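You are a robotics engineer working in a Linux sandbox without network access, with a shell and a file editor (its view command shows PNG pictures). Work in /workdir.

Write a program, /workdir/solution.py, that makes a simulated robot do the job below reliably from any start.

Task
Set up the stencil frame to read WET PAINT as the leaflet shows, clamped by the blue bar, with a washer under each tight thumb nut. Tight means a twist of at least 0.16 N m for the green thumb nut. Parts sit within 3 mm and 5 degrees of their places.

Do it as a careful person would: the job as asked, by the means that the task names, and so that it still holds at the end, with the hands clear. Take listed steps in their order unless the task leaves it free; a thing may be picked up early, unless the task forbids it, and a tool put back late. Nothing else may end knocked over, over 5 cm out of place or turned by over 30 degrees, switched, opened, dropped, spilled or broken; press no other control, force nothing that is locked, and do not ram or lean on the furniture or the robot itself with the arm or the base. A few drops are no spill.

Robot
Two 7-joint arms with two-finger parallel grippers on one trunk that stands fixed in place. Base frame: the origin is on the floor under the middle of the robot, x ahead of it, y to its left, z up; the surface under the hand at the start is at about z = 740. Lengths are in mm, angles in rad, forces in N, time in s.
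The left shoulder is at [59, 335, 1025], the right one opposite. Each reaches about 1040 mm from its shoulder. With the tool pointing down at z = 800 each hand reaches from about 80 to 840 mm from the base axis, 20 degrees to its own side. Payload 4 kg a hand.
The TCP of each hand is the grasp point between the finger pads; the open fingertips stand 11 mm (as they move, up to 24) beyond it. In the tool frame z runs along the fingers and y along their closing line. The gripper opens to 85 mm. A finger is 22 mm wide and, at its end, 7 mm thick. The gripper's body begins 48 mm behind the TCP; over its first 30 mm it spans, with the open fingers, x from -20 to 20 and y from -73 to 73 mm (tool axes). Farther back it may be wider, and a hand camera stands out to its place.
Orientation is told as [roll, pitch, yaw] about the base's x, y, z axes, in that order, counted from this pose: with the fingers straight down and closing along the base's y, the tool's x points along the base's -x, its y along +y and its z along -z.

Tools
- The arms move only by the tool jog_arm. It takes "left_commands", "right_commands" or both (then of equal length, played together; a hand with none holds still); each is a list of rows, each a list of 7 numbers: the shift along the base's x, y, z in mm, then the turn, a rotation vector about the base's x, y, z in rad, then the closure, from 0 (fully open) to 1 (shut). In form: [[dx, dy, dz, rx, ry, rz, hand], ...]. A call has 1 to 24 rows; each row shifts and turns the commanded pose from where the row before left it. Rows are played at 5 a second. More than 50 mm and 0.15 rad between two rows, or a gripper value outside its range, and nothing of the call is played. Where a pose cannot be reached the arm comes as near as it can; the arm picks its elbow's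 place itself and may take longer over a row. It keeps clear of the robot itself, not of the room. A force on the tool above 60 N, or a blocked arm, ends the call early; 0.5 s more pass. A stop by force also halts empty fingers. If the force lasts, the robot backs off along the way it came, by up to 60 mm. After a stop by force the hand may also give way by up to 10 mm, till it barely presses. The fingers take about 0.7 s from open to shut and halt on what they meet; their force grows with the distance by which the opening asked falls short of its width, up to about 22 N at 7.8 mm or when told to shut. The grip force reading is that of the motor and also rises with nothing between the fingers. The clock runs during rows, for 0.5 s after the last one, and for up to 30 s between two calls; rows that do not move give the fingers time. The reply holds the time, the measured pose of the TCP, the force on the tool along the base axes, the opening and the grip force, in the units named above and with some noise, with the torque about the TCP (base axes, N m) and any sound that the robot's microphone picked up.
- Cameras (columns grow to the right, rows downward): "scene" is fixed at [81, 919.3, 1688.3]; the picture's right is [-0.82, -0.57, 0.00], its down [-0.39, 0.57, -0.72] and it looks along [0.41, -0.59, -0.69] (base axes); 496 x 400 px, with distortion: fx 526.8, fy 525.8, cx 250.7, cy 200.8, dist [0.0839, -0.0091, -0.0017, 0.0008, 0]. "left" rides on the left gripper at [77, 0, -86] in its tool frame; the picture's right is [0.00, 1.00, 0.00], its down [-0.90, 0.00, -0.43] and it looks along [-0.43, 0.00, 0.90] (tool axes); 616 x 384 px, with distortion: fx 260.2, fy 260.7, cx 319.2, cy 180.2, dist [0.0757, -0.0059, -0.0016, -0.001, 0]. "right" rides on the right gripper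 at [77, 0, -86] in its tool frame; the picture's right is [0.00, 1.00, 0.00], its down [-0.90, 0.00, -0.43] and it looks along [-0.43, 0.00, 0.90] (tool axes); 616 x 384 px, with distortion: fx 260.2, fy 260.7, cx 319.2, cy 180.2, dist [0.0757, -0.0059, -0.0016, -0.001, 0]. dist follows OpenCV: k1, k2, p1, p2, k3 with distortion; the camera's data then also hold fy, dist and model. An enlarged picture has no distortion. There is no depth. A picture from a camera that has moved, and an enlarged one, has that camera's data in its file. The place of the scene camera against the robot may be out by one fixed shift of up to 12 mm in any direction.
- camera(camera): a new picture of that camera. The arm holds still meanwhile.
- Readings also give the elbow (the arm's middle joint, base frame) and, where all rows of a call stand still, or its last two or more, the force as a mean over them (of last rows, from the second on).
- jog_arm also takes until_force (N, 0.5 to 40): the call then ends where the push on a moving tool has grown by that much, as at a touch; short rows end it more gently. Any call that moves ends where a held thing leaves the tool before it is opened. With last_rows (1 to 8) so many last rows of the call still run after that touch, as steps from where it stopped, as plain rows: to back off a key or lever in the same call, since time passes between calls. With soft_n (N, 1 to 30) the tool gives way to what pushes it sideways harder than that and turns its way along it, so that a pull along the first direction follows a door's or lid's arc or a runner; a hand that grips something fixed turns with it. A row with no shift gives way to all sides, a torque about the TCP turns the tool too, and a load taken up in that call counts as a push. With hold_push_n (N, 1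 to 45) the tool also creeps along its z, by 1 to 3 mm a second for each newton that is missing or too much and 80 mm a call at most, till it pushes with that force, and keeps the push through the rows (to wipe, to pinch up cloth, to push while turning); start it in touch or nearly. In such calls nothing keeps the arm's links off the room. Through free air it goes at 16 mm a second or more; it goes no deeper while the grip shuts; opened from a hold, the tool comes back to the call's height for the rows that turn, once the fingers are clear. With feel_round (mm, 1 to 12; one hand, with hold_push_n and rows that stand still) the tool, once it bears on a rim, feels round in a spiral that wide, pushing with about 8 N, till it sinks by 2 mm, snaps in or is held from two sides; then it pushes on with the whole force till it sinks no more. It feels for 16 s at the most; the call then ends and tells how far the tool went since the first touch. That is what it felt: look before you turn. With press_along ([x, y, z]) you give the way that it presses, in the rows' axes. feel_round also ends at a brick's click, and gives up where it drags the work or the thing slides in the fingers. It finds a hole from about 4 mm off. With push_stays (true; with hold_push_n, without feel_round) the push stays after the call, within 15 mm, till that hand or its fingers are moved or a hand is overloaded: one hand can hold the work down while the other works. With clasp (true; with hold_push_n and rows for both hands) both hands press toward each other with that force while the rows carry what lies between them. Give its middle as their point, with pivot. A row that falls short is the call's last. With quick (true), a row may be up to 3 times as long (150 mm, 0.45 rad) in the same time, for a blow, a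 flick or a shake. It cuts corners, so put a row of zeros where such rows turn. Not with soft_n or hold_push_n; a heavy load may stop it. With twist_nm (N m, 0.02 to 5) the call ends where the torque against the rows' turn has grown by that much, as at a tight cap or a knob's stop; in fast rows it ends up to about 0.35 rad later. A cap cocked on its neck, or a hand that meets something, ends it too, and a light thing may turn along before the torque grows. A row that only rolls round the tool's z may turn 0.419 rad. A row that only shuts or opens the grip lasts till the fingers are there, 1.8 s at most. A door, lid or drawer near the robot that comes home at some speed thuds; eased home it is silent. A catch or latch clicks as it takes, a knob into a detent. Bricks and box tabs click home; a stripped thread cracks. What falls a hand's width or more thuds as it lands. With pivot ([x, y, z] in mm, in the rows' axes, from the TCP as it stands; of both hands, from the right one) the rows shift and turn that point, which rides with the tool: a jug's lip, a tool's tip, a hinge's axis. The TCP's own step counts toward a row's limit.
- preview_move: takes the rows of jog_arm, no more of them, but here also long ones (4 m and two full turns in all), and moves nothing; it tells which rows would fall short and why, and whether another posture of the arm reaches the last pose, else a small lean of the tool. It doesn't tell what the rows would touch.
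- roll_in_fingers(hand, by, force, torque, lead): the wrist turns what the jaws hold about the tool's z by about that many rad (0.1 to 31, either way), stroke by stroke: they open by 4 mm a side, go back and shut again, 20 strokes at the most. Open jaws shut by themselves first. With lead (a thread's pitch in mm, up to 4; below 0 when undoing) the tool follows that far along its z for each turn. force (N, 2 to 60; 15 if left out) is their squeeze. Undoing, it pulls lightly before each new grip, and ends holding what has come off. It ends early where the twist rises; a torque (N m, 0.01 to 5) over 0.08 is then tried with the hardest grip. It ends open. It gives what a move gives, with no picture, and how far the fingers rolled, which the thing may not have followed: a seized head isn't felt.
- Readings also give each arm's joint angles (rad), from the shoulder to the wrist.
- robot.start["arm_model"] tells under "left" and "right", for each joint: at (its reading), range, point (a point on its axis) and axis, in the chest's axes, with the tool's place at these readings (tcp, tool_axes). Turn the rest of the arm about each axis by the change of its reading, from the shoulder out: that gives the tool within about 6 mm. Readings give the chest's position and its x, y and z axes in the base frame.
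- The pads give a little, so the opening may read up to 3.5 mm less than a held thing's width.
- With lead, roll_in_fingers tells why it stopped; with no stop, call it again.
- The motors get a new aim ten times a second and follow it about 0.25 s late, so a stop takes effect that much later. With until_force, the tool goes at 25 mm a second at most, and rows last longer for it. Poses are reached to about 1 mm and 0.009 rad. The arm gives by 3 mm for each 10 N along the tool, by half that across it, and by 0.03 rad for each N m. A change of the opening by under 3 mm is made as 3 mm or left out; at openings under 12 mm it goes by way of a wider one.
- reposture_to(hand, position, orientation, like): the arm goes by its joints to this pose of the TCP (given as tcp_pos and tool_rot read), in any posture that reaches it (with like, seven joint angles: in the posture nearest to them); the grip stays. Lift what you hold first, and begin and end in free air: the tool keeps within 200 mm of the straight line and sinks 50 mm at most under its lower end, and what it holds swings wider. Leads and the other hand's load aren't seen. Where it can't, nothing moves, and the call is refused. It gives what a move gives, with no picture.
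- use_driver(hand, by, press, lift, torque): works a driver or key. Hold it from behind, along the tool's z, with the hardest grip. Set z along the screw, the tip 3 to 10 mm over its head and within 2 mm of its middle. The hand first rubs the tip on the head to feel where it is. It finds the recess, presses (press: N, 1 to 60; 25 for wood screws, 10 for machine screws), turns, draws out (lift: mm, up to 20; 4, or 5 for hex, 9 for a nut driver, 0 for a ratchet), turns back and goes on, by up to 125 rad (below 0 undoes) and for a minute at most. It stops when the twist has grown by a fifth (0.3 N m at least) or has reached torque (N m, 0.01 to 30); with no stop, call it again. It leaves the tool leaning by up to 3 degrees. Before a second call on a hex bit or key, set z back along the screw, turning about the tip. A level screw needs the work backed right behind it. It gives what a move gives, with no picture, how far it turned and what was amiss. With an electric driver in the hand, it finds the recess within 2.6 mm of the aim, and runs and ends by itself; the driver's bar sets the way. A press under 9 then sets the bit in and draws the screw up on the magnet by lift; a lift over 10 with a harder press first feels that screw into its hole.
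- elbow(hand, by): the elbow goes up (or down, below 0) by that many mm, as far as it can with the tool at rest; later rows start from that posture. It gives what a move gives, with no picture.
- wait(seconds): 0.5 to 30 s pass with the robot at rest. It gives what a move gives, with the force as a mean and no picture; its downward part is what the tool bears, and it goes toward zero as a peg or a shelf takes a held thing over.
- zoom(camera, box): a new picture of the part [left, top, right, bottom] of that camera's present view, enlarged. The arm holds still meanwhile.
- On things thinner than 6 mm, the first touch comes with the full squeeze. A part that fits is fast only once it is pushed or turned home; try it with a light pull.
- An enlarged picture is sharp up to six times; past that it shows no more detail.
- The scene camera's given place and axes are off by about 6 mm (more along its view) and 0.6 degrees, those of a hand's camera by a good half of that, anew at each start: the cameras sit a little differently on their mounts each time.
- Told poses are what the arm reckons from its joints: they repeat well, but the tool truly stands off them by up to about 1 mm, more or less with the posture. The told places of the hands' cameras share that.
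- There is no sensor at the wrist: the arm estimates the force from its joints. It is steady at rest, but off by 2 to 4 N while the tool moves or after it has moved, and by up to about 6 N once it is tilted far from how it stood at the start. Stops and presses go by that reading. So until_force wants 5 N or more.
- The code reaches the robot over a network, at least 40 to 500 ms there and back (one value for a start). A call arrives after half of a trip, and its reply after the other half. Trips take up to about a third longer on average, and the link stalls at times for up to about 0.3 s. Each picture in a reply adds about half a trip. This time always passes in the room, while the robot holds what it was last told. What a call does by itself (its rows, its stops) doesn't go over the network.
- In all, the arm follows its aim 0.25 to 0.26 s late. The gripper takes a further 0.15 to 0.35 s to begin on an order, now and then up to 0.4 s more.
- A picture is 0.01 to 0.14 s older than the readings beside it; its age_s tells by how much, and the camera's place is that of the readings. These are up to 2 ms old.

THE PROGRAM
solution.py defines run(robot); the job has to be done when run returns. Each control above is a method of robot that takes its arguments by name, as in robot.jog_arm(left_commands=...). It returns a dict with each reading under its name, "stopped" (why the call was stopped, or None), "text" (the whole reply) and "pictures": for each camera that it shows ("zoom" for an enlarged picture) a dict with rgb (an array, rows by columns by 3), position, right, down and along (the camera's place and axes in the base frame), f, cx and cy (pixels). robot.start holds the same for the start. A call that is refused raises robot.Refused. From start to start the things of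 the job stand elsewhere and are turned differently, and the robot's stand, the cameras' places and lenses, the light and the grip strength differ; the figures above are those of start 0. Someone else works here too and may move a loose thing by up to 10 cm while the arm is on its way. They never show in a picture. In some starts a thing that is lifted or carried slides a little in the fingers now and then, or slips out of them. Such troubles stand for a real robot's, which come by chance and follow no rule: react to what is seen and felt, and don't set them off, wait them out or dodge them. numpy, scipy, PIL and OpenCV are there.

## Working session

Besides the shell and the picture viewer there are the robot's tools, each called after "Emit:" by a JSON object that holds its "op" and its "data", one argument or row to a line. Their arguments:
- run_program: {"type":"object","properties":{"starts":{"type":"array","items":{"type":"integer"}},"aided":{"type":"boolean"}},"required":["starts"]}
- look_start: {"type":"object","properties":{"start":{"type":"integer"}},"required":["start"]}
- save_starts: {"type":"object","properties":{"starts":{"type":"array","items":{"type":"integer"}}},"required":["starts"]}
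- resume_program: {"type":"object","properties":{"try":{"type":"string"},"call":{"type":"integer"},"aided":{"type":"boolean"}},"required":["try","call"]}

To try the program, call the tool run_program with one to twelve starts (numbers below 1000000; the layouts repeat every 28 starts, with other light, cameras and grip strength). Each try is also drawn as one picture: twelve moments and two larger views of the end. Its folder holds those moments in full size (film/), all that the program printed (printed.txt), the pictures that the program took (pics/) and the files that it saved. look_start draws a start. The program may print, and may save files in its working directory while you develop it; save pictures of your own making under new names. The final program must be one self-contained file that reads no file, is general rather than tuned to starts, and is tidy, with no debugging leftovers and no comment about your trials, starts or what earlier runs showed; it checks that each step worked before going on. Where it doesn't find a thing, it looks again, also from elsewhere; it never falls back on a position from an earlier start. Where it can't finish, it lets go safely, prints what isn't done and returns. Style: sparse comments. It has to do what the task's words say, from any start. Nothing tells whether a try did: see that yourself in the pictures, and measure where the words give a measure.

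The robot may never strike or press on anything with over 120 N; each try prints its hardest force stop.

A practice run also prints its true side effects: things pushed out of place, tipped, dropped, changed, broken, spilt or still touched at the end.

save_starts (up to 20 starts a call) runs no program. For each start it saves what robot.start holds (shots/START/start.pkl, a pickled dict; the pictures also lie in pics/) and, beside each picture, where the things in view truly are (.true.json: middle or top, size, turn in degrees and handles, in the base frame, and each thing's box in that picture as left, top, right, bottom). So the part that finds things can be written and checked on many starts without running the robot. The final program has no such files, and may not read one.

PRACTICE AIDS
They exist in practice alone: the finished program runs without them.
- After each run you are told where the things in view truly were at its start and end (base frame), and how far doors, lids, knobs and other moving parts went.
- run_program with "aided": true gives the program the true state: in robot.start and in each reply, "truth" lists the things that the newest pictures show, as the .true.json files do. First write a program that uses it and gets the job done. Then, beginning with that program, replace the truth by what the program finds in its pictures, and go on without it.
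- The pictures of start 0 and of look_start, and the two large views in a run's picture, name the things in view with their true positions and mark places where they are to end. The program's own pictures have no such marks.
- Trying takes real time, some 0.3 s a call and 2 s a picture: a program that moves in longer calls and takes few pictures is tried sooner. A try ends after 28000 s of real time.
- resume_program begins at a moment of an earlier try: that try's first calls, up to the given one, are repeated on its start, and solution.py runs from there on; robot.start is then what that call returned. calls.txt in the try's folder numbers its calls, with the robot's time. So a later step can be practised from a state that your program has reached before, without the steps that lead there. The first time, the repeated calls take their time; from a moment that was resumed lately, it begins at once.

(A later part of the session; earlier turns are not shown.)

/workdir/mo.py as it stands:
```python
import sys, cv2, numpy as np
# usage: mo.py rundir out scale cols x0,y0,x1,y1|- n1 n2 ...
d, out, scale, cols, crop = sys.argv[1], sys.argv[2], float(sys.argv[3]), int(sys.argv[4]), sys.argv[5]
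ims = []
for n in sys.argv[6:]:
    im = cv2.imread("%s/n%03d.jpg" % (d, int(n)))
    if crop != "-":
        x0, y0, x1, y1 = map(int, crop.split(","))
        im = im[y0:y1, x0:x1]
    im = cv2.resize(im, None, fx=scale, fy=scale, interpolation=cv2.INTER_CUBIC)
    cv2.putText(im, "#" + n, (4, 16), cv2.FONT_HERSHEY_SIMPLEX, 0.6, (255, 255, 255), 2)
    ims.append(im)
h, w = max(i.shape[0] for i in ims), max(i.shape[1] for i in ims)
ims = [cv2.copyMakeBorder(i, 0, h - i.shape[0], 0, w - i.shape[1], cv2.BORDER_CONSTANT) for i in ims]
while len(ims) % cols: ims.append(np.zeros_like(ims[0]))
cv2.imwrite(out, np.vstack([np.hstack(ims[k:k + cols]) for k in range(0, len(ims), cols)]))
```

Emit:
{"op": "run_program", "data": {
  "starts": [0,8,9,10]
}}

```text
start 0: the program ran to its end; ended at 1139 s after 558 calls; force stops 0; side effects: none; picture: runs/034_start0/film.png
truly, at the start (base frame, mm): stencil frame middle [566.0, 131.0, 761.0], turned -94.0 degrees; letter stencil middle [684.0, -20.0, 748.0], turned -97.0 degrees; letter stencil middle [683.0, 238.0, 748.0], turned -83.0 degrees; letter stencil middle [743.0, -167.0, 748.0], turned -96.0 degrees; blank stencil middle [698.0, 125.0, 748.0], turned -89.0 degrees; letter stencil middle [813.0, 348.0, 748.0], turned 72.0 degrees; letter stencil middle [683.0, -99.0, 748.0], turned -85.0 degrees; letter stencil middle [685.0, 179.0, 748.0], turned -92.0 degrees; letter stencil middle [719.0, 329.0, 748.0], turned 8.0 degrees; letter stencil middle [698.0, 48.0, 748.0], turned -82.0 degrees; blue clamp bar middle [376.0, 69.0, 746.0], turned 101.0 degrees; steel washer middle [611.0, 423.0, 757.0], turned 82.0 degrees; steel washer middle [496.0, -147.0, 757.0], turned 90.0 degrees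; green thumb nut middle [613.0, 509.0, 748.0], turned -25.0 degrees; green thumb nut middle [544.0, -200.0, 748.0], turned -59.0 degrees; orange end disc middle [520.0, -340.0, 745.0], turned 90.0 degrees
truly, at the end (base frame, mm): stencil frame middle [566.0, 131.0, 761.0], turned -94.0 degrees; letter stencil middle [576.0, 278.0, 759.0], turned -94.0 degrees; letter stencil middle [573.0, 242.0, 759.0], turned -94.0 degrees; blank stencil middle [569.0, 168.0, 759.0], turned -95.0 degrees; letter stencil middle [566.0, 131.0, 759.0], turned -94.0 degrees; letter stencil middle [563.0, 95.0, 759.0], turned -94.0 degrees; letter stencil middle [570.0, 205.0, 759.0], turned -94.0 degrees; blue clamp bar middle [584.0, 130.0, 759.0], turned 86.0 degrees; steel washer middle [597.0, 319.0, 766.0], turned -4.0 degrees; green thumb nut middle [596.0, 319.0, 775.0], turned -61.0 degrees; narrow blue ring middle [480.0, -555.0, 746.0], turned 90.0 degrees; narrow blue ring middle [530.0, -425.0, 746.0], turned 90.0 degrees; orange end disc middle [520.0, -340.0, 745.0], turned 90.0 degrees; red spout cap middle [465.0, 640.0, 748.0], turned 90.0 degrees; long white spacer middle [610.0, -420.0, 750.0], turned 90.0 degrees; washer rest middle [611.0, 423.0, 748.0], turned -98.0 degrees
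7 (-0.1 -0.1 -0.0 | -0.01 0.01 0.00)
  #185 grip r nut q1.00 s0.75 (0.0 0.0 0.1 | -0.00 0.03 -0.00)
  miss [[-0.03, -0.22, 0.18]]
  #186 frame r frame q1.00 s0.14 (-0.1 0.1 0.0 | 0.01 0.01 -0.00)
  #187 grip r nut q0.98 s0.75 (0.1 0.0 0.2 | 0.01 -0.11 -0.00)
  down False [[-0.18, -0.01, -0.43]]
  roll 0.24 None 16.93 [-0.3 -0.8] 39.6
  roll 0.24 None 14.486 [-0.1  0. ] 38.4
  #188 frame r frame q0.94 s0.34 (0.6 -0.1 -0.2 | 0.01 0.00 0.03)
  #189 seated r nut q1.00 s0.67 (-0.0 -0.0 -0.3 | -0.22 -0.06 -0.00)
  sits [[0.03, -0.01, -0.34]]
  #190 frame r frame q1.00 s0.26 (-0.3 -0.3 0.0 | -0.01 -0.01 -0.01)
  #191 seated r nut q1.00 s0.67 (-0.1 -0.0 -0.6 | 0.04 -0.33 -0.00)
  roll 0.1 the twist at the wrist rose to the torque asked for 7.732 [ 0.  -0.2] 38.4
  #192 frame r frame q1.00 s0.33 (0.1 0.5 -0.1 | 0.02 -0.01 -0.05)
  #193 seated r nut q1.00 s0.65 (-0.1 0.1 -0.7 | -0.03 -0.24 0.00)
  #194 frame l frame q1.00 s0.19 (0.4 -0.5 -0.2 | 0.07 0.01 -0.01)
  #195 seated l nut q1.00 s0.67 (-0.1 -0.0 -0.5 | 0.30 -0.10 -0.00)
  roll 0.24 it turns too hard, or the strokes slip, at about 0.22 N m 5.445 [-0.1  1.2] 38.4
  roll 0.24 the twist at the wrist rose to the torque asked for 0.471 [0.7 0.2] 38.4
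  roll 0.36 the twist at the wrist rose to the torque asked for 0.75 [0.1 0.7] 38.4
  roll 0.36 None 1.204 [0.1 1.5] 38.8
  roll 0.36 None 1.204 [0.6 0.7] 39.2
  #196 frame l frame q1.00 s0.39 (-0.6 -0.1 0.1 | 0.01 -0.01 0.03)
  #197 seated l nut q1.00 s0.68 (-0.0 0.1 -0.9 | -0.04 0.16 -0.00)
  #198 frame r frame q1.00 s0.26 (0.2 0.3 0.2 | -0.06 0.05 -0.02)
  #199 seated r nut q1.00 s0.67 (-0.1 -0.1 -0.7 | 0.30 -0.24 0.00)
  roll 0.24 the twist at the wrist rose to the torque asked for 4.608 [ 0.5 -0.2] 38.8
  roll 0.36 None 1.204 [0.1 0.1] 39.2
  roll 0.36 None 1.204 [ 0.1 -0.2] 38.8
  roll 0.36 None 1.204 [ 0.3 -0.1] 39.2
  #200 frame r frame q1.00 s0.48 (0.4 -0.2 -0.6 | -0.00 -0.14 -0.01)
  #201 seated r nut q1.00 s0.67 (-0.0 -0.0 -0.6 | -0.08 -0.15 0.00)
  #202 frame l frame q1.00 s0.20 (-0.2 0.5 -0.2 | -0.00 -0.00 0.01)
  #203 seated l nut q1.00 s0.67 (-0.1 0.0 -1.1 | -0.07 -0.39 -0.00)
  roll 0.24 the twist at the wrist rose to the torque asked for 0.035 [0.  0.4] 39.6
  roll 0.36 None 1.204 [0.  0.2] 38.8
  roll 0.36 None 1.204 [-0.8  0.1] 39.6
  roll 0.36 the twist at the wrist rose to the torque asked for 0.908 [0.9 1.3] 38.4
  #204 frame l frame q1.00 s0.29 (-0.1 -0.6 -0.5 | 0.02 0.10 -0.03)
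  #205 seated l nut q1.00 s0.65 (-0.0 0.1 -0.6 | -0.20 0.06 -0.00)

start 8: the program ran to its end; ended at 2026 s after 744 calls; force stops 0; side effects: none; picture: runs/034_start8/film.png
truly, at the start (base frame, mm): stencil frame middle [615.0, 203.0, 761.0], turned -90.0 degrees; letter stencil middle [739.0, 58.0, 748.0], turned -90.0 degrees; letter stencil middle [733.0, 361.0, 748.0], turned -85.0 degrees; letter stencil middle [737.0, -69.0, 748.0], turned -111.0 degrees; blank stencil middle [719.0, 195.0, 748.0], turned -88.0 degrees; letter stencil middle [714.0, 528.0, 748.0], turned 21.0 degrees; letter stencil middle [735.0, 3.0, 748.0], turned -89.0 degrees; letter stencil middle [734.0, 249.0, 748.0], turned -90.0 degrees; letter stencil middle [733.0, 436.0, 748.0], turned -107.0 degrees; letter stencil middle [734.0, 118.0, 748.0], turned -83.0 degrees; blue clamp bar middle [541.0, 235.0, 746.0], turned -89.0 degrees; steel washer middle [597.0, 454.0, 757.0], turned 99.0 degrees; steel washer middle [637.0, -90.0, 757.0], turned 86.0 degrees; green thumb nut middle [519.0, 518.0, 748.0], turned 142.0 degrees; green thumb nut middle [467.0, 46.0, 748.0], turned -67.0 degrees; orange end disc middle [570.0, -240.0, 745.0], turned 90.0 degrees
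truly, at the end (base frame, mm): stencil frame middle [614.0, 203.0, 761.0], turned -91.0 degrees; letter stencil middle [616.0, 351.0, 759.0], turned -91.0 degrees; letter stencil middle [615.0, 314.0, 759.0], turned -91.0 degrees; letter stencil middle [612.0, 55.0, 759.0], turned -91.0 degrees; blank stencil middle [615.0, 240.0, 759.0], turned -91.0 degrees; letter stencil middle [614.0, 203.0, 759.0], turned -91.0 degrees; letter stencil middle [614.0, 166.0, 759.0], turned -91.0 degrees; letter stencil middle [613.0, 129.0, 759.0], turned -91.0 degrees; letter stencil middle [613.0, 92.0, 759.0], turned -91.0 degrees; letter stencil middle [615.0, 277.0, 759.0], turned -91.0 degrees; blue clamp bar middle [632.0, 203.0, 759.0], turned 89.0 degrees; steel washer middle [629.0, 13.0, 766.0], turned 99.0 degrees; green thumb nut middle [634.0, 393.0, 776.0], turned 169.0 degrees; green thumb nut middle [629.0, 13.0, 775.0], turned -16.0 degrees; narrow blue ring middle [530.0, -455.0, 746.0], turned 90.0 degrees; washer rest middle [597.0, 454.0, 748.0], turned -81.0 degrees
 0.05)
  #244 seated r nut q1.00 s0.67 (-0.1 -0.2 -5.1 | 0.63 -0.67 -0.00)
TROUBLE Trouble the nut isn't down tight
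  #245 frame r frame q1.00 s0.18 (-0.8 0.0 -0.1 | 0.04 0.01 -0.08)
  #246 seated r nut q1.00 s0.67 (-0.2 -0.2 -7.8 | 0.51 -0.75 0.00)
  roll 0.1 None 16.581 [ 0.2 -1.2] 38.4
  roll 0.1 None 2.269 [-1.  -0.1] 38.4
  #247 frame r frame q0.95 s0.34 (0.8 -0.3 0.4 | 0.05 0.12 0.03)
  #248 seated r nut q1.00 s0.67 (0.0 -0.3 -6.0 | 1.04 -0.02 -0.00)
TROUBLE Trouble the nut isn't down tight
  #249 frame r frame q1.00 s0.18 (-0.8 0.2 -0.2 | 0.03 -0.00 -0.04)
  #250 seated r nut q1.00 s0.67 (-0.0 -0.3 -6.8 | 1.21 0.19 0.00)
  roll 0.1 None 16.581 [-0.6  0.1] 38.4
  roll 0.1 None 2.269 [-1.3  0.7] 38.4
  #251 frame r frame q0.99 s0.36 (0.5 -0.2 0.2 | 0.04 0.04 -0.04)
  #252 seated r nut q1.00 s0.67 (-0.1 -0.3 -5.5 | 0.99 -0.51 0.00)
TROUBLE Trouble the nut isn't down tight
  #253 frame r frame q1.00 s0.18 (-0.8 -0.2 -0.2 | 0.02 0.00 -0.07)
  #254 seated r nut q1.00 s0.68 (-0.1 -0.3 -7.5 | 1.18 -0.72 0.00)
  roll 0.1 None 16.581 [-0.9 -1.2] 38.1
  roll 0.1 None 2.269 [-1.2  0.6] 38.4
  #255 frame r frame q0.99 s0.35 (0.8 -0.0 0.2 | -0.04 0.05 -0.10)
  #256 seated r nut q1.00 s0.67 (-0.0 -0.3 -5.4 | 1.02 -0.45 -0.00)
TROUBLE Trouble the nut isn't down tight
  #257 frame r frame q1.00 s0.25 (-0.8 -0.3 -0.2 | 0.04 -0.01 -0.00)
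  #258 seated r nut q1.00 s0.67 (-0.1 -0.3 -7.4 | 1.13 -0.39 0.00)
  roll 0.1 None 16.581 [-0. -1.] 38.4
  roll 0.1 None 2.269 [-0.  -0.2] 38.4
  #259 frame r frame q1.00 s0.38 (1.0 0.1 0.1 | -0.08 0.02 0.06)
  #260 seated r nut q1.00 s0.67 (-0.1 -0.2 -5.3 | 0.90 -0.91 0.00)
TROUBLE Trouble the nut isn't down tight
  #261 frame r frame q1.00 s0.25 (-0.9 0.0 -0.0 | -0.01 0.03 -0.06)
  #262 seated r nut q1.00 s0.67 (-0.2 -0.2 -8.2 | 0.97 -0.91 0.00)
  roll 0.1 None 16.581 [ 0.9 -0.4] 38.4
  roll 0.1 None 2.269 [0.2 0.2] 38.4
  #263 frame r frame q0.97 s0.39 (0.7 -0.3 0.4 | 0.06 0.08 0.13)
  #264 seated r nut q1.00 s0.67 (-0.1 -0.0 -5.4 | 0.05 -0.60 0.00)
TROUBLE Trouble the nut isn't down tight
  #265 frame r frame q1.00 s0.18 (-0.9 0.1 -0.2 | 0.02 -0.01 -0.13)
  #266 seated r nut q1.00 s0.67 (-0.1 -0.1 -7.7 | 0.19 -0.45 0.00)
  roll 0.1 None 16.581 [-1. -1.] 38.1
  roll 0.1 None 2.269 [-0.4  0. ] 38.1
  #267 frame r frame q1.00 s0.39 (0.9 -0.0 0.4 | 0.03 0.08 0.11)
  #268 seated r nut q1.00 s0.67 (0.0 -0.2 -5.9 | 0.74 -0.15 0.00)
TROUBLE Trouble the nut isn't down tight
Stopped: the nut isn't down tight. Not done: tightening the nuts.

start 9: the program ran to its end; ended at 1247 s after 526 calls; force stops 0; side effects: none; picture: runs/034_start9/film.png
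truly, at the start (base frame, mm): stencil frame middle [609.0, 67.0, 761.0], turned -92.0 degrees; letter stencil middle [751.0, -80.0, 748.0], turned -86.0 degrees; letter stencil middle [737.0, 205.0, 748.0], turned 95.0 degrees; letter stencil middle [731.0, -278.0, 748.0], turned 130.0 degrees; blank stencil middle [741.0, 66.0, 748.0], turned -87.0 degrees; letter stencil middle [719.0, 366.0, 748.0], turned -92.0 degrees; letter stencil middle [734.0, -184.0, 748.0], turned -78.0 degrees; letter stencil middle [753.0, 131.0, 748.0], turned -94.0 degrees; letter stencil middle [775.0, 286.0, 748.0], turned -90.0 degrees; letter stencil middle [730.0, 10.0, 748.0], turned -91.0 degrees; blue clamp bar middle [460.0, -50.0, 746.0], turned -97.0 degrees; steel washer middle [616.0, 338.0, 757.0], turned 83.0 degrees; steel washer middle [610.0, -237.0, 757.0], turned 107.0 degrees; green thumb nut middle [378.0, 273.0, 748.0], turned -67.0 degrees; green thumb nut middle [544.0, -257.0, 748.0], turned -120.0 degrees; orange end disc middle [570.0, -390.0, 745.0], turned 90.0 degrees
truly, at the end (base frame, mm): stencil frame middle [608.0, 67.0, 761.0], turned -92.0 degrees; letter stencil middle [614.0, 214.0, 759.0], turned -93.0 degrees; letter stencil middle [612.0, 178.0, 759.0], turned -93.0 degrees; letter stencil middle [603.0, -82.0, 759.0], turned -93.0 degrees; blank stencil middle [609.0, 104.0, 759.0], turned -93.0 degrees; letter stencil middle [608.0, 67.0, 759.0], turned -92.0 degrees; letter stencil middle [607.0, 30.0, 759.0], turned -93.0 degrees; letter stencil middle [605.0, -7.0, 759.0], turned -93.0 degrees; letter stencil middle [604.0, -44.0, 759.0], turned -93.0 degrees; letter stencil middle [611.0, 141.0, 759.0], turned -92.0 degrees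; blue clamp bar middle [626.0, 66.0, 759.0], turned -92.0 degrees; steel washer middle [634.0, 255.0, 766.0], turned -1.0 degrees; green thumb nut middle [634.0, 256.0, 775.0], turned 26.0 degrees; green thumb nut middle [619.0, -124.0, 775.0], turned 154.0 degrees; orange end disc middle [570.0, -390.0, 745.0], turned 90.0 degrees; narrow blue ring middle [580.0, -475.0, 746.0], turned 90.0 degrees
8, 0.33]]
  roll 0.24 None 17.104 [-0.1 -0.6] 38.5
  roll 0.24 None 12.392 [-0.4 -0.3] 38.5
  roll 0.24 None 1.92 [-0.5 -0.5] 38.5
  #185 frame r frame q1.00 s0.38 (0.8 -0.9 0.3 | 0.15 0.05 -0.01)
  #186 seated r nut q1.00 s0.65 (-0.0 0.0 -0.6 | -0.22 0.06 -0.00)
  sits [[-0.02, -0.04, -0.64]]
  #187 frame r frame q1.00 s0.18 (-0.7 0.3 -0.2 | 0.00 -0.00 0.02)
  #188 seated r nut q1.00 s0.67 (-0.1 -0.1 -0.9 | 0.34 -0.07 -0.00)
  roll 0.1 the twist at the wrist rose to the torque asked for 7.837 [-0.3 -0.6] 38.2
  #189 frame r frame q1.00 s0.34 (0.5 0.7 -0.1 | -0.04 -0.06 0.02)
  #190 seated r nut q1.00 s0.67 (-0.0 0.0 -0.9 | 0.19 -0.05 0.00)
  #191 frame l frame q1.00 s0.25 (-0.0 -0.7 0.6 | 0.02 -0.12 -0.06)
  #192 seated l nut q1.00 s0.67 (-0.1 -0.0 -0.5 | 0.30 -0.26 -0.00)
  roll 0.24 the twist at the wrist rose to the torque asked for 5.952 [-0.3 -0. ] 38.2
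  roll 0.36 the twist at the wrist rose to the torque asked for 0.297 [-0.5 -0. ] 38.2
  roll 0.36 the twist at the wrist rose to the torque asked for 0.017 [-0.8 -0.1] 38.5
  roll 0.36 the twist at the wrist rose to the torque asked for 0.0 [-0.5  0.3] 38.5
  #193 frame l frame q1.00 s0.26 (0.0 -0.1 0.2 | -0.02 -0.04 0.07)
  #194 seated l nut q1.00 s0.67 (-0.1 0.0 -0.5 | 0.02 -0.19 -0.00)
  #195 frame r frame q1.00 s0.21 (-0.5 0.1 -0.1 | 0.06 -0.02 0.02)
  #196 seated r nut q1.00 s0.67 (-0.1 -0.1 -0.9 | 0.39 -0.17 -0.00)
  roll 0.24 the twist at the wrist rose to the torque asked for 0.017 [-0.2 -0.2] 39.2
  roll 0.36 the twist at the wrist rose to the torque asked for 0.035 [-0.2 -0.6] 38.2
  roll 0.36 the twist at the wrist rose to the torque asked for 0.017 [-0.4 -0.3] 38.2
  roll 0.36 the twist at the wrist rose to the torque asked for 0.017 [-0.6 -0.1] 38.2
  #197 frame r frame q1.00 s0.17 (0.2 -0.4 -0.1 | 0.06 0.01 -0.11)
  #198 seated r nut q1.00 s0.67 (-0.1 -0.1 -1.2 | 0.43 -0.16 0.00)
  #199 frame l frame q1.00 s0.25 (0.2 -0.2 0.5 | -0.01 -0.11 -0.01)
  #200 seated l nut q1.00 s0.67 (-0.1 -0.0 -0.4 | 0.24 -0.23 -0.00)
  roll 0.24 the twist at the wrist rose to the torque asked for 0.017 [0.1 0.2] 38.5
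  roll 0.36 the twist at the wrist rose to the torque asked for 0.035 [-0.2  0.5] 38.2
  roll 0.36 the twist at the wrist rose to the torque asked for 0.017 [-0.4 -0.2] 38.5
  roll 0.36 the twist at the wrist rose to the torque asked for 0.017 [-0.3 -0. ] 38.5
  #201 frame l frame q1.00 s0.27 (-0.0 -0.3 0.1 | -0.05 -0.04 0.02)
  #202 seated l nut q1.00 s0.65 (-0.1 0.0 -0.5 | -0.13 -0.13 -0.00)

start 10: the program ran to its end; ended at 1118 s after 521 calls; force stops 0; side effects: none; picture: runs/034_start10/film.png
truly, at the start (base frame, mm): stencil frame middle [564.0, 161.0, 761.0], turned -90.0 degrees; letter stencil middle [684.0, 25.0, 748.0], turned -95.0 degrees; letter stencil middle [681.0, 297.0, 748.0], turned -86.0 degrees; letter stencil middle [804.0, -196.0, 748.0], turned 130.0 degrees; blank stencil middle [693.0, 157.0, 748.0], turned -92.0 degrees; letter stencil middle [691.0, 474.0, 748.0], turned -58.0 degrees; letter stencil middle [669.0, -94.0, 748.0], turned -116.0 degrees; letter stencil middle [678.0, 224.0, 748.0], turned -105.0 degrees; letter stencil middle [715.0, 361.0, 748.0], turned -80.0 degrees; letter stencil middle [676.0, 99.0, 748.0], turned -87.0 degrees; blue clamp bar middle [456.0, 106.0, 746.0], turned -93.0 degrees; steel washer middle [585.0, 477.0, 757.0], turned 92.0 degrees; steel washer middle [563.0, -116.0, 757.0], turned 101.0 degrees; green thumb nut middle [437.0, 380.0, 748.0], turned 80.0 degrees; green thumb nut middle [572.0, -192.0, 748.0], turned 124.0 degrees; washer rest middle [563.0, -116.0, 748.0], turned -79.0 degrees
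truly, at the end (base frame, mm): stencil frame middle [563.0, 161.0, 761.0], turned -90.0 degrees; letter stencil middle [564.0, 309.0, 759.0], turned -90.0 degrees; letter stencil middle [563.0, 272.0, 759.0], turned -91.0 degrees; letter stencil middle [563.0, 14.0, 759.0], turned -91.0 degrees; blank stencil middle [563.0, 198.0, 759.0], turned -91.0 degrees; letter stencil middle [563.0, 161.0, 759.0], turned -91.0 degrees; letter stencil middle [563.0, 124.0, 759.0], turned -90.0 degrees; letter stencil middle [563.0, 87.0, 759.0], turned -91.0 degrees; letter stencil middle [563.0, 50.0, 759.0], turned -91.0 degrees; letter stencil middle [564.0, 235.0, 759.0], turned -91.0 degrees; blue clamp bar middle [581.0, 161.0, 759.0], turned 90.0 degrees; green thumb nut middle [582.0, 351.0, 775.0], turned 10.0 degrees; green thumb nut middle [581.0, -29.0, 775.0], turned -177.0 degrees; narrow blue ring middle [480.0, -505.0, 746.0], turned 90.0 degrees; narrow blue ring middle [530.0, -375.0, 746.0], turned 90.0 degrees; washer rest middle [585.0, 477.0, 748.0], turned -88.0 degrees
r frame q1.00 s0.14 (-0.1 -0.0 0.0 | -0.01 0.01 0.01)
  #180 grip r nut q1.00 s0.72 (0.1 0.1 -0.1 | -0.00 0.33 -0.00)
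  down False [[-0.31, -0.14, -0.09]]
  roll 0.24 None 16.755 [ 0.3 -0.4] 38.4
  roll 0.24 None 14.661 [ 0.2 -0.3] 38.4
  #181 frame r frame q1.00 s0.32 (-0.0 0.5 0.0 | 0.10 0.00 0.08)
  #182 seated r nut q1.00 s0.67 (-0.0 0.1 -0.2 | -0.16 0.08 -0.00)
  sits [[0.09, -0.03, -0.25]]
  #183 frame r frame q1.00 s0.26 (0.3 -0.2 0.6 | -0.02 0.16 -0.09)
  #184 seated r nut q1.00 s0.67 (-0.1 -0.1 -0.3 | 0.63 -0.43 -0.00)
  roll 0.1 the twist at the wrist rose to the torque asked for 7.575 [0.  0.1] 38.4
  #185 frame r frame q1.00 s0.27 (-0.4 -0.3 -0.0 | 0.01 0.00 0.00)
  #186 seated r nut q1.00 s0.67 (-0.1 0.1 -0.4 | -0.02 -0.22 0.00)
  #187 frame l frame q1.00 s0.19 (0.4 -0.2 -0.1 | 0.00 0.00 0.07)
  #188 seated l nut q1.00 s0.67 (-0.1 0.1 -0.6 | -0.42 -0.57 0.00)
  roll 0.24 the twist at the wrist rose to the torque asked for 5.829 [-0.   0.7] 37.6
  roll 0.36 None 1.204 [-0.4 -0.1] 39.1
  roll 0.36 the twist at the wrist rose to the torque asked for 0.035 [-0.5  0.4] 38.0
  roll 0.36 the twist at the wrist rose to the torque asked for 0.017 [-0.3  0.3] 38.0
  #189 frame l frame q1.00 s0.32 (-0.4 -0.9 -0.2 | 0.02 0.03 -0.01)
  #190 seated l nut q1.00 s0.65 (-0.1 0.1 -0.5 | -0.09 -0.25 0.00)
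  #191 frame r frame q1.00 s0.27 (0.5 1.1 0.6 | 0.11 0.17 -0.06)
  #192 seated r nut q1.00 s0.67 (-0.1 -0.0 -0.4 | 0.28 -0.35 -0.00)
  roll 0.24 the twist at the wrist rose to the torque asked for 0.035 [-0.1  0. ] 38.4
  roll 0.36 the twist at the wrist rose to the torque asked for 0.995 [-0.  0.] 38.4
  roll 0.36 the twist at the wrist rose to the torque asked for 0.035 [-0.4 -0.1] 38.4
  roll 0.36 the twist at the wrist rose to the torque asked for 0.017 [-0.6 -0.1] 38.4
  #193 frame r frame q1.00 s0.24 (-0.1 -0.3 0.1 | 0.03 0.02 0.02)
  #194 seated r nut q1.00 s0.67 (-0.1 0.1 -0.4 | 0.02 -0.31 0.00)
  #195 frame l frame q1.00 s0.20 (0.3 0.0 -0.1 | 0.02 -0.00 0.07)
  #196 seated l nut q1.00 s0.68 (-0.1 0.0 -0.7 | -0.01 -0.57 0.00)
  roll 0.24 the twist at the wrist rose to the torque asked for 0.017 [-0.5 -0.1] 38.4
  roll 0.36 the twist at the wrist rose to the torque asked for 0.017 [-0.6  0.2] 38.4
  roll 0.36 the twist at the wrist rose to the torque asked for 0.017 [-0.7 -0.2] 38.4
  roll 0.36 None 1.204 [-0.   0.7] 38.8
  #197 frame l frame q1.00 s0.37 (-0.3 -0.7 0.2 | 0.04 -0.03 0.01)
  #198 seated l nut q1.00 s0.67 (-0.0 0.1 -0.9 | -0.35 -0.03 0.00)
```

```bash
cd /workdir && for s in 0 8 9 10; do echo == $s; grep -E "TROUBLE|HELD|STOP|DRAG" runs/034_start$s/printed.txt; done; grep -n -A75 "PLAN nut" runs/034_start8/printed.txt | grep -v " frame " | head -70; tail -n +1 runs/034_start8/calls.txt | grep -n roll | head -12
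```

```text
== 0
DRAG [-63.63961031  63.63961031   0.        ] left (803.8 349.5 764.4 | 0.44 -22.91 98.49)
HELD T stencil width 0.0 of 2.0 at [617.  -68.4 793.5] before [ 741.5 -166.5  791.1] stopped in row 5 (right hand): the held thing left the tool; the commanded pose is now the measured one
TROUBLE Trouble the T stencil has left the fingers
HELD T stencil width 0.0 of 2.0 at [ 694.8 -123.8  793.1] before [ 694.  -124.2  750.7] stopped in row 4 (right hand): the held thing left the tool; the commanded pose is now the measured one
TROUBLE Trouble the T stencil has left the fingers
== 8
TROUBLE Trouble the W stencil isn't where it was
HELD E stencil width 0.0 of 1.9 at [733.  360.6 793.1] before [732.7 360.8 751.6] stopped in row 4 (left hand): the held thing left the tool; the commanded pose is now the measured one
TROUBLE Trouble the E stencil has left the fingers
HELD T stencil width 0.0 of 1.9 at [736.2 -68.5 751.1] before [736.6 -67.9 739.3] None
TROUBLE Trouble the T stencil has left the fingers
STOP stopped in row 1 (right hand): the held thing left the tool; the commanded pose is now the measured one
HELD nut width 0.0 of 25.6 at [494.   39.9 792.7] before [466.9  45.7 792.5] stopped in row 5 (left hand): the held thing left the tool; the commanded pose is now the measured one
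TROUBLE Trouble the nut has left the fingers
TROUBLE Trouble the nut has turned too far in the fingers
TROUBLE Trouble the nut has turned too far in the fingers
TROUBLE Trouble the left arm can't reach the pose
TROUBLE Trouble the fingers came down on something beside the nut
TROUBLE Trouble the nut isn't down tight
TROUBLE Trouble the nut isn't down tight
TROUBLE Trouble the nut isn't down tight
TROUBLE Trouble the nut isn't down tight
TROUBLE Trouble the nut isn't down tight
TROUBLE Trouble the nut isn't down tight
TROUBLE Trouble the nut isn't down tight
TROUBLE Trouble the nut isn't down tight
TROUBLE Trouble the nut isn't down tight
TROUBLE Trouble the nut isn't down tight
== 9
== 10
DRAG [-60.62177826 -35.           0.        ] right (800.4 -198.2 764.2 | 2.09 -11.27 -75.45)
270:PLAN nut (519.6 518.4 740.7 | 0.04 0.01 -2.64) (4, 'left', '(0.0 0.0 27.8 | 0.00 0.00 60.00)')
271-  #174 examine 0.96 l nut q1.00 s1.00 (519.3 517.7 741.0 | -0.05 0.10 -0.30)
272-  pick (-0.6 0.1 -0.4 | -0.17 0.14 0.06) 25.9
274-  #176 grip l nut q1.00 s0.75 (-0.6 -0.4 1.1 | 0.01 0.68 -0.01)
275-  miss [[0.22, 0.33, -0.3]]
277-  #178 grip l nut q1.00 s0.75 (0.1 -0.0 -0.1 | 0.01 0.11 -0.00)
278-  miss [[-0.07, 0.32, 0.08]]
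280-  #180 grip l nut q0.98 s0.75 (-0.2 0.0 0.3 | 0.01 -0.31 -0.00)
281-  down False [[0.12, 0.01, -0.47]]
282-  roll 0.24 None 14.137 [-0.7  0.7] 38.4
283-  roll 0.24 None 15.708 [-0.8 -0.3] 38.4
284-  roll 0.24 None 1.571 [-0.7 -0.8] 38.4
286-  #182 seated l nut q1.00 s0.65 (-0.1 -0.1 -0.5 | 0.53 0.08 -0.00)
287-  sits [[0.13, 0.02, -0.47]]
288:PLAN nut (465.4 47.0 740.3 | -0.06 0.02 2.55) (6, 'left', '(0.0 0.0 27.8 | 0.00 0.00 60.00)')
289-  #183 examine 0.96 l nut q1.00 s1.00 (467.1 45.0 740.8 | -0.05 0.16 0.09)
290-  pick (-0.3 0.4 -0.2 | -0.16 0.28 -0.08) 25.6
291-HELD nut width 0.0 of 25.6 at [494.   39.9 792.7] before [466.9  45.7 792.5] stopped in row 5 (left hand): the held thing left the tool; the commanded pose is now the measured one
292-TROUBLE Trouble the nut has left the fingers
293-  #184 examine 0.38 l rest q0.87 s1.00 (215.5 61.0 740.2 | 0.07 0.18 -0.45)
294-  #185 examine 0.35 l rest q0.66 s1.00 (215.6 112.1 739.9 | 0.03 0.05 179.61)
295-  #186 examine 0.35 l rest q0.76 s1.00 (216.4 161.3 740.5 | -0.02 0.04 179.37)
296-  #187 examine 0.37 l rest q0.79 s1.00 (216.1 178.9 740.0 | 0.11 0.18 179.82)
297-  #188 examine 0.89 l nut q0.90 s1.00 (490.5 84.2 740.7 | -13.99 -2.28 -3.49)
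298:PLAN nut (490.5 84.2 740.7 | -13.99 -2.28 -3.49) (2, 'left', '(0.0 0.0 27.8 | 0.00 0.00 60.00)')
299-  #189 confirm l nut q1.00 s1.00 (487.1 86.3 739.3 | -10.19 12.48 -3.98)
300-  pick (0.2 -1.2 -2.3 | -0.03 -0.22 0.13) 25.6
302-  #191 grip l nut q0.89 s0.77 (-0.9 -0.7 3.7 | -0.02 -18.38 -0.06)
303-  miss [[3.91, -1.88, -2.11]]
305-  #193 grip l nut q0.83 s0.77 (0.2 0.0 -0.3 | -0.00 -0.02 -0.04)
306-  miss [[0.53, 0.76, 0.11]]
308-  #195 grip l nut q0.80 s0.75 (1.6 -0.1 -0.9 | -0.01 -6.32 -0.05)
309-  miss [[0.07, -0.01, 1.5]]
310-TROUBLE Trouble the nut has turned too far in the fingers
311-  #196 examine 0.55 l rest q0.22 s1.00 (567.0 -244.3 740.3 | 0.05 0.01 66.00)
312-  #197 examine 0.80 l rest q0.98 s1.00 (636.5 -90.0 740.7 | 0.26 -0.01 85.55)
313-  #198 examine 0.92 l nut q0.98 s1.00 (582.3 -82.5 739.0 | 5.68 -9.15 7.34)
314:PLAN nut (582.3 -82.5 739.0 | 5.68 -9.15 7.34) (4, 'left', '(0.0 0.0 27.8 | 0.00 0.00 -150.00)')
315-  #199 confirm l nut q0.95 s1.00 (582.3 -81.7 738.4 | 9.86 -11.88 5.62)
316-  pick (0.0 2.0 -2.2 | -0.11 0.45 0.12) 25.6
318-  #201 grip l nut q0.82 s0.73 (-0.2 -0.8 0.8 | 0.00 -2.29 0.00)
319-  miss [[0.67, -0.1, -1.11]]
321-  #203 grip l nut q0.93 s0.73 (0.1 0.1 -0.6 | 0.01 1.07 0.01)
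322-  miss [[-0.65, 0.0, -0.1]]
324-  #205 grip l nut q0.91 s0.73 (-0.3 -0.1 1.4 | -0.02 -3.95 -0.03)
325-  miss [[0.63, -0.0, -1.09]]
327-  #207 grip l nut q0.89 s0.73 (-0.4 0.3 0.6 | -0.00 -2.71 -0.00)
328-  down True [[1.88, 0.56, 6.26]]
330-  #209 grip l nut q0.85 s0.78 (2.9 -0.3 -0.6 | 0.09 -33.85 0.26)
331-  miss [[6.72, 0.04, 5.87]]
332-TROUBLE Trouble the nut has turned too far in the fingers
333-  #210 examine 0.55 l rest q0.21 s1.00 (568.2 -242.7 740.2 | 0.01 0.03 67.74)
334-  #211 examine 0.80 l rest q0.99 s1.00 (636.5 -90.1 740.7 | 0.26 -0.03 -94.42)
335-  #212 examine 0.91 l nut q1.00 s1.00 (585.7 -80.1 739.3 | 5.90 -8.67 2.16)
336:PLAN nut (585.7 -80.1 739.3 | 5.90 -8.67 2.16) (3, 'left', '(0.0 0.0 27.8 | 0.00 0.00 -90.00)')
337-  #213 confirm l nut q0.85 s1.00 (581.3 -77.1 740.1 | 16.11 5.77 6.29)
338-TROUBLE Trouble the left arm can't reach the pose
339:PLAN nut (581.3 -77.1 740.1 | 16.11 5.77 3.68) (9, 'right', '(0.0 0.0 27.8 | 0.00 0.00 150.00)')
340-  #214 confirm r nut q0.72 s1.00 (582.9 -78.4 731.9 | 4.82 1.39 6.57)
341-TROUBLE Trouble the fingers came down on something beside the nut
342-  #215 examine 0.54 r rest q0.26 s1.00 (569.0 -238.7 740.4 | -0.07 -0.12 78.44)
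343-  #216 examine 0.75 r rest q0.89 s1.00 (636.8 -87.9 740.5 | 0.21 0.15 85.71)
344-  #217 examine 0.91 r nut q0.82 s1.00 (584.8 -80.3 739.7 | 0.06 0.05 -1.87)
345:PLAN nut (584.8 -80.3 739.7 | 0.06 0.05 -1.87) (6, 'right', '(0.0 0.0 27.8 | 0.00 0.00 150.00)')
346-  #218 examine 0.87 r nut q0.77 s1.00 (586.4 -81.3 738.7 | 0.02 -0.13 0.42)
347-  pick (0.3 0.3 -0.2 | 0.32 0.07 -0.10) 25.6
349-  #220 grip r nut q0.82 s0.75 (-2.3 -0.1 4.7 | -0.00 1.06 0.00)
350-  miss [[2.34, 1.48, -4.87]]
352-  #222 grip r nut q0.93 s0.75 (-0.3 -0.1 0.6 | -0.01 -0.97 0.01)
353-  miss [[0.86, -0.22, -0.52]]
463:463 686.3 s roll_in_fingers
465:465 759.8 s roll_in_fingers
467:467 782.7 s roll_in_fingers
605:605 963.4 s roll_in_fingers
606:606 964.3 s roll_in_fingers
607:607 966.6 s roll_in_fingers
608:608 968.9 s roll_in_fingers
609:609 971.2 s roll_in_fingers
610:610 973.6 s roll_in_fingers
611:611 975.9 s roll_in_fingers
612:612 978.2 s roll_in_fingers
621:621 1051.7 s roll_in_fingers
```

```bash
cd /workdir && sed -n 353,395p runs/034_start8/printed.txt | grep -v " frame "; python mo.py runs/034_start8 /tmp/a.png 0.75 4 - 176 188 189 191 198 199 207 209 212 213 218 220
```

```text
  miss [[0.86, -0.22, -0.52]]
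  #224 grip r nut q0.89 s0.75 (0.1 0.0 -0.4 | 0.02 0.62 -0.00)
  miss [[-0.28, 0.25, 0.15]]
  #226 grip r nut q0.85 s0.78 (-0.8 0.0 2.1 | -0.00 -6.03 -0.01)
  down False [[1.63, 0.12, -2.03]]
  roll 0.24 the jaws are shut, and hold nothing 0.0 [-0.5  0. ] 0.0
  roll 0.24 the grip shut on nothing 0.0 [-0.5  0.1] 0.0
  roll 0.24 the jaws are shut, and hold nothing 0.0 [-0.4  0.1] 0.0
  roll 0.24 the jaws are shut, and hold nothing 0.0 [-0.4  0.1] 0.0
  roll 0.24 the jaws are shut, and hold nothing 0.0 [-0.4  0.1] 0.0
  roll 0.24 the jaws are shut, and hold nothing 0.0 [-0.4  0.1] 0.0
  roll 0.24 the jaws are shut, and hold nothing 0.0 [-0.4  0.1] 0.0
  roll 0.24 the jaws are shut, and hold nothing 0.0 [-0.4  0.1] 0.0
  #228 seated r nut q1.00 s0.67 (-0.0 -0.2 -7.4 | 1.01 -0.17 0.00)
  sits [[-0.1, 0.23, -7.4]]
  #230 seated r nut q1.00 s0.67 (-0.1 0.2 -7.4 | -0.86 -0.27 0.00)
  roll 0.1 None 16.406 [-0.1 -1.1] 38.4
  roll 0.1 None 2.443 [0.1 0.3] 38.4
  #232 seated r nut q1.00 s0.67 (0.1 -0.1 -6.5 | 0.43 0.13 0.00)
TROUBLE Trouble the nut isn't down tight
  #234 seated r nut q1.00 s0.67 (-0.0 -0.2 -6.6 | 0.74 0.22 0.00)
  roll 0.1 None 16.581 [ 0.1 -0.7] 38.4
  roll 0.1 None 2.269 [0.  0.7] 38.4
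  #236 seated r nut q1.00 s0.67 (-0.1 0.0 -5.2 | -0.11 -0.86 0.00)
TROUBLE Trouble the nut isn't down tight
  #238 seated r nut q1.00 s0.67 (-0.2 -0.0 -7.9 | 0.03 -0.76 0.00)
  roll 0.1 None 16.581 [ 0.4 -0.5] 38.4
  roll 0.1 None 2.269 [-0.3  0.4] 38.4
  #240 seated r nut q1.00 s0.67 (-0.1 -0.0 -5.1 | 0.07 -0.67 0.00)
TROUBLE Trouble the nut isn't down tight
  #242 seated r nut q1.00 s0.67 (-0.2 -0.0 -8.0 | -0.01 -0.73 0.00)
  roll 0.1 None 16.581 [0.6 0.2] 38.1
  roll 0.1 None 2.269 [0.  0.6] 38.1
```

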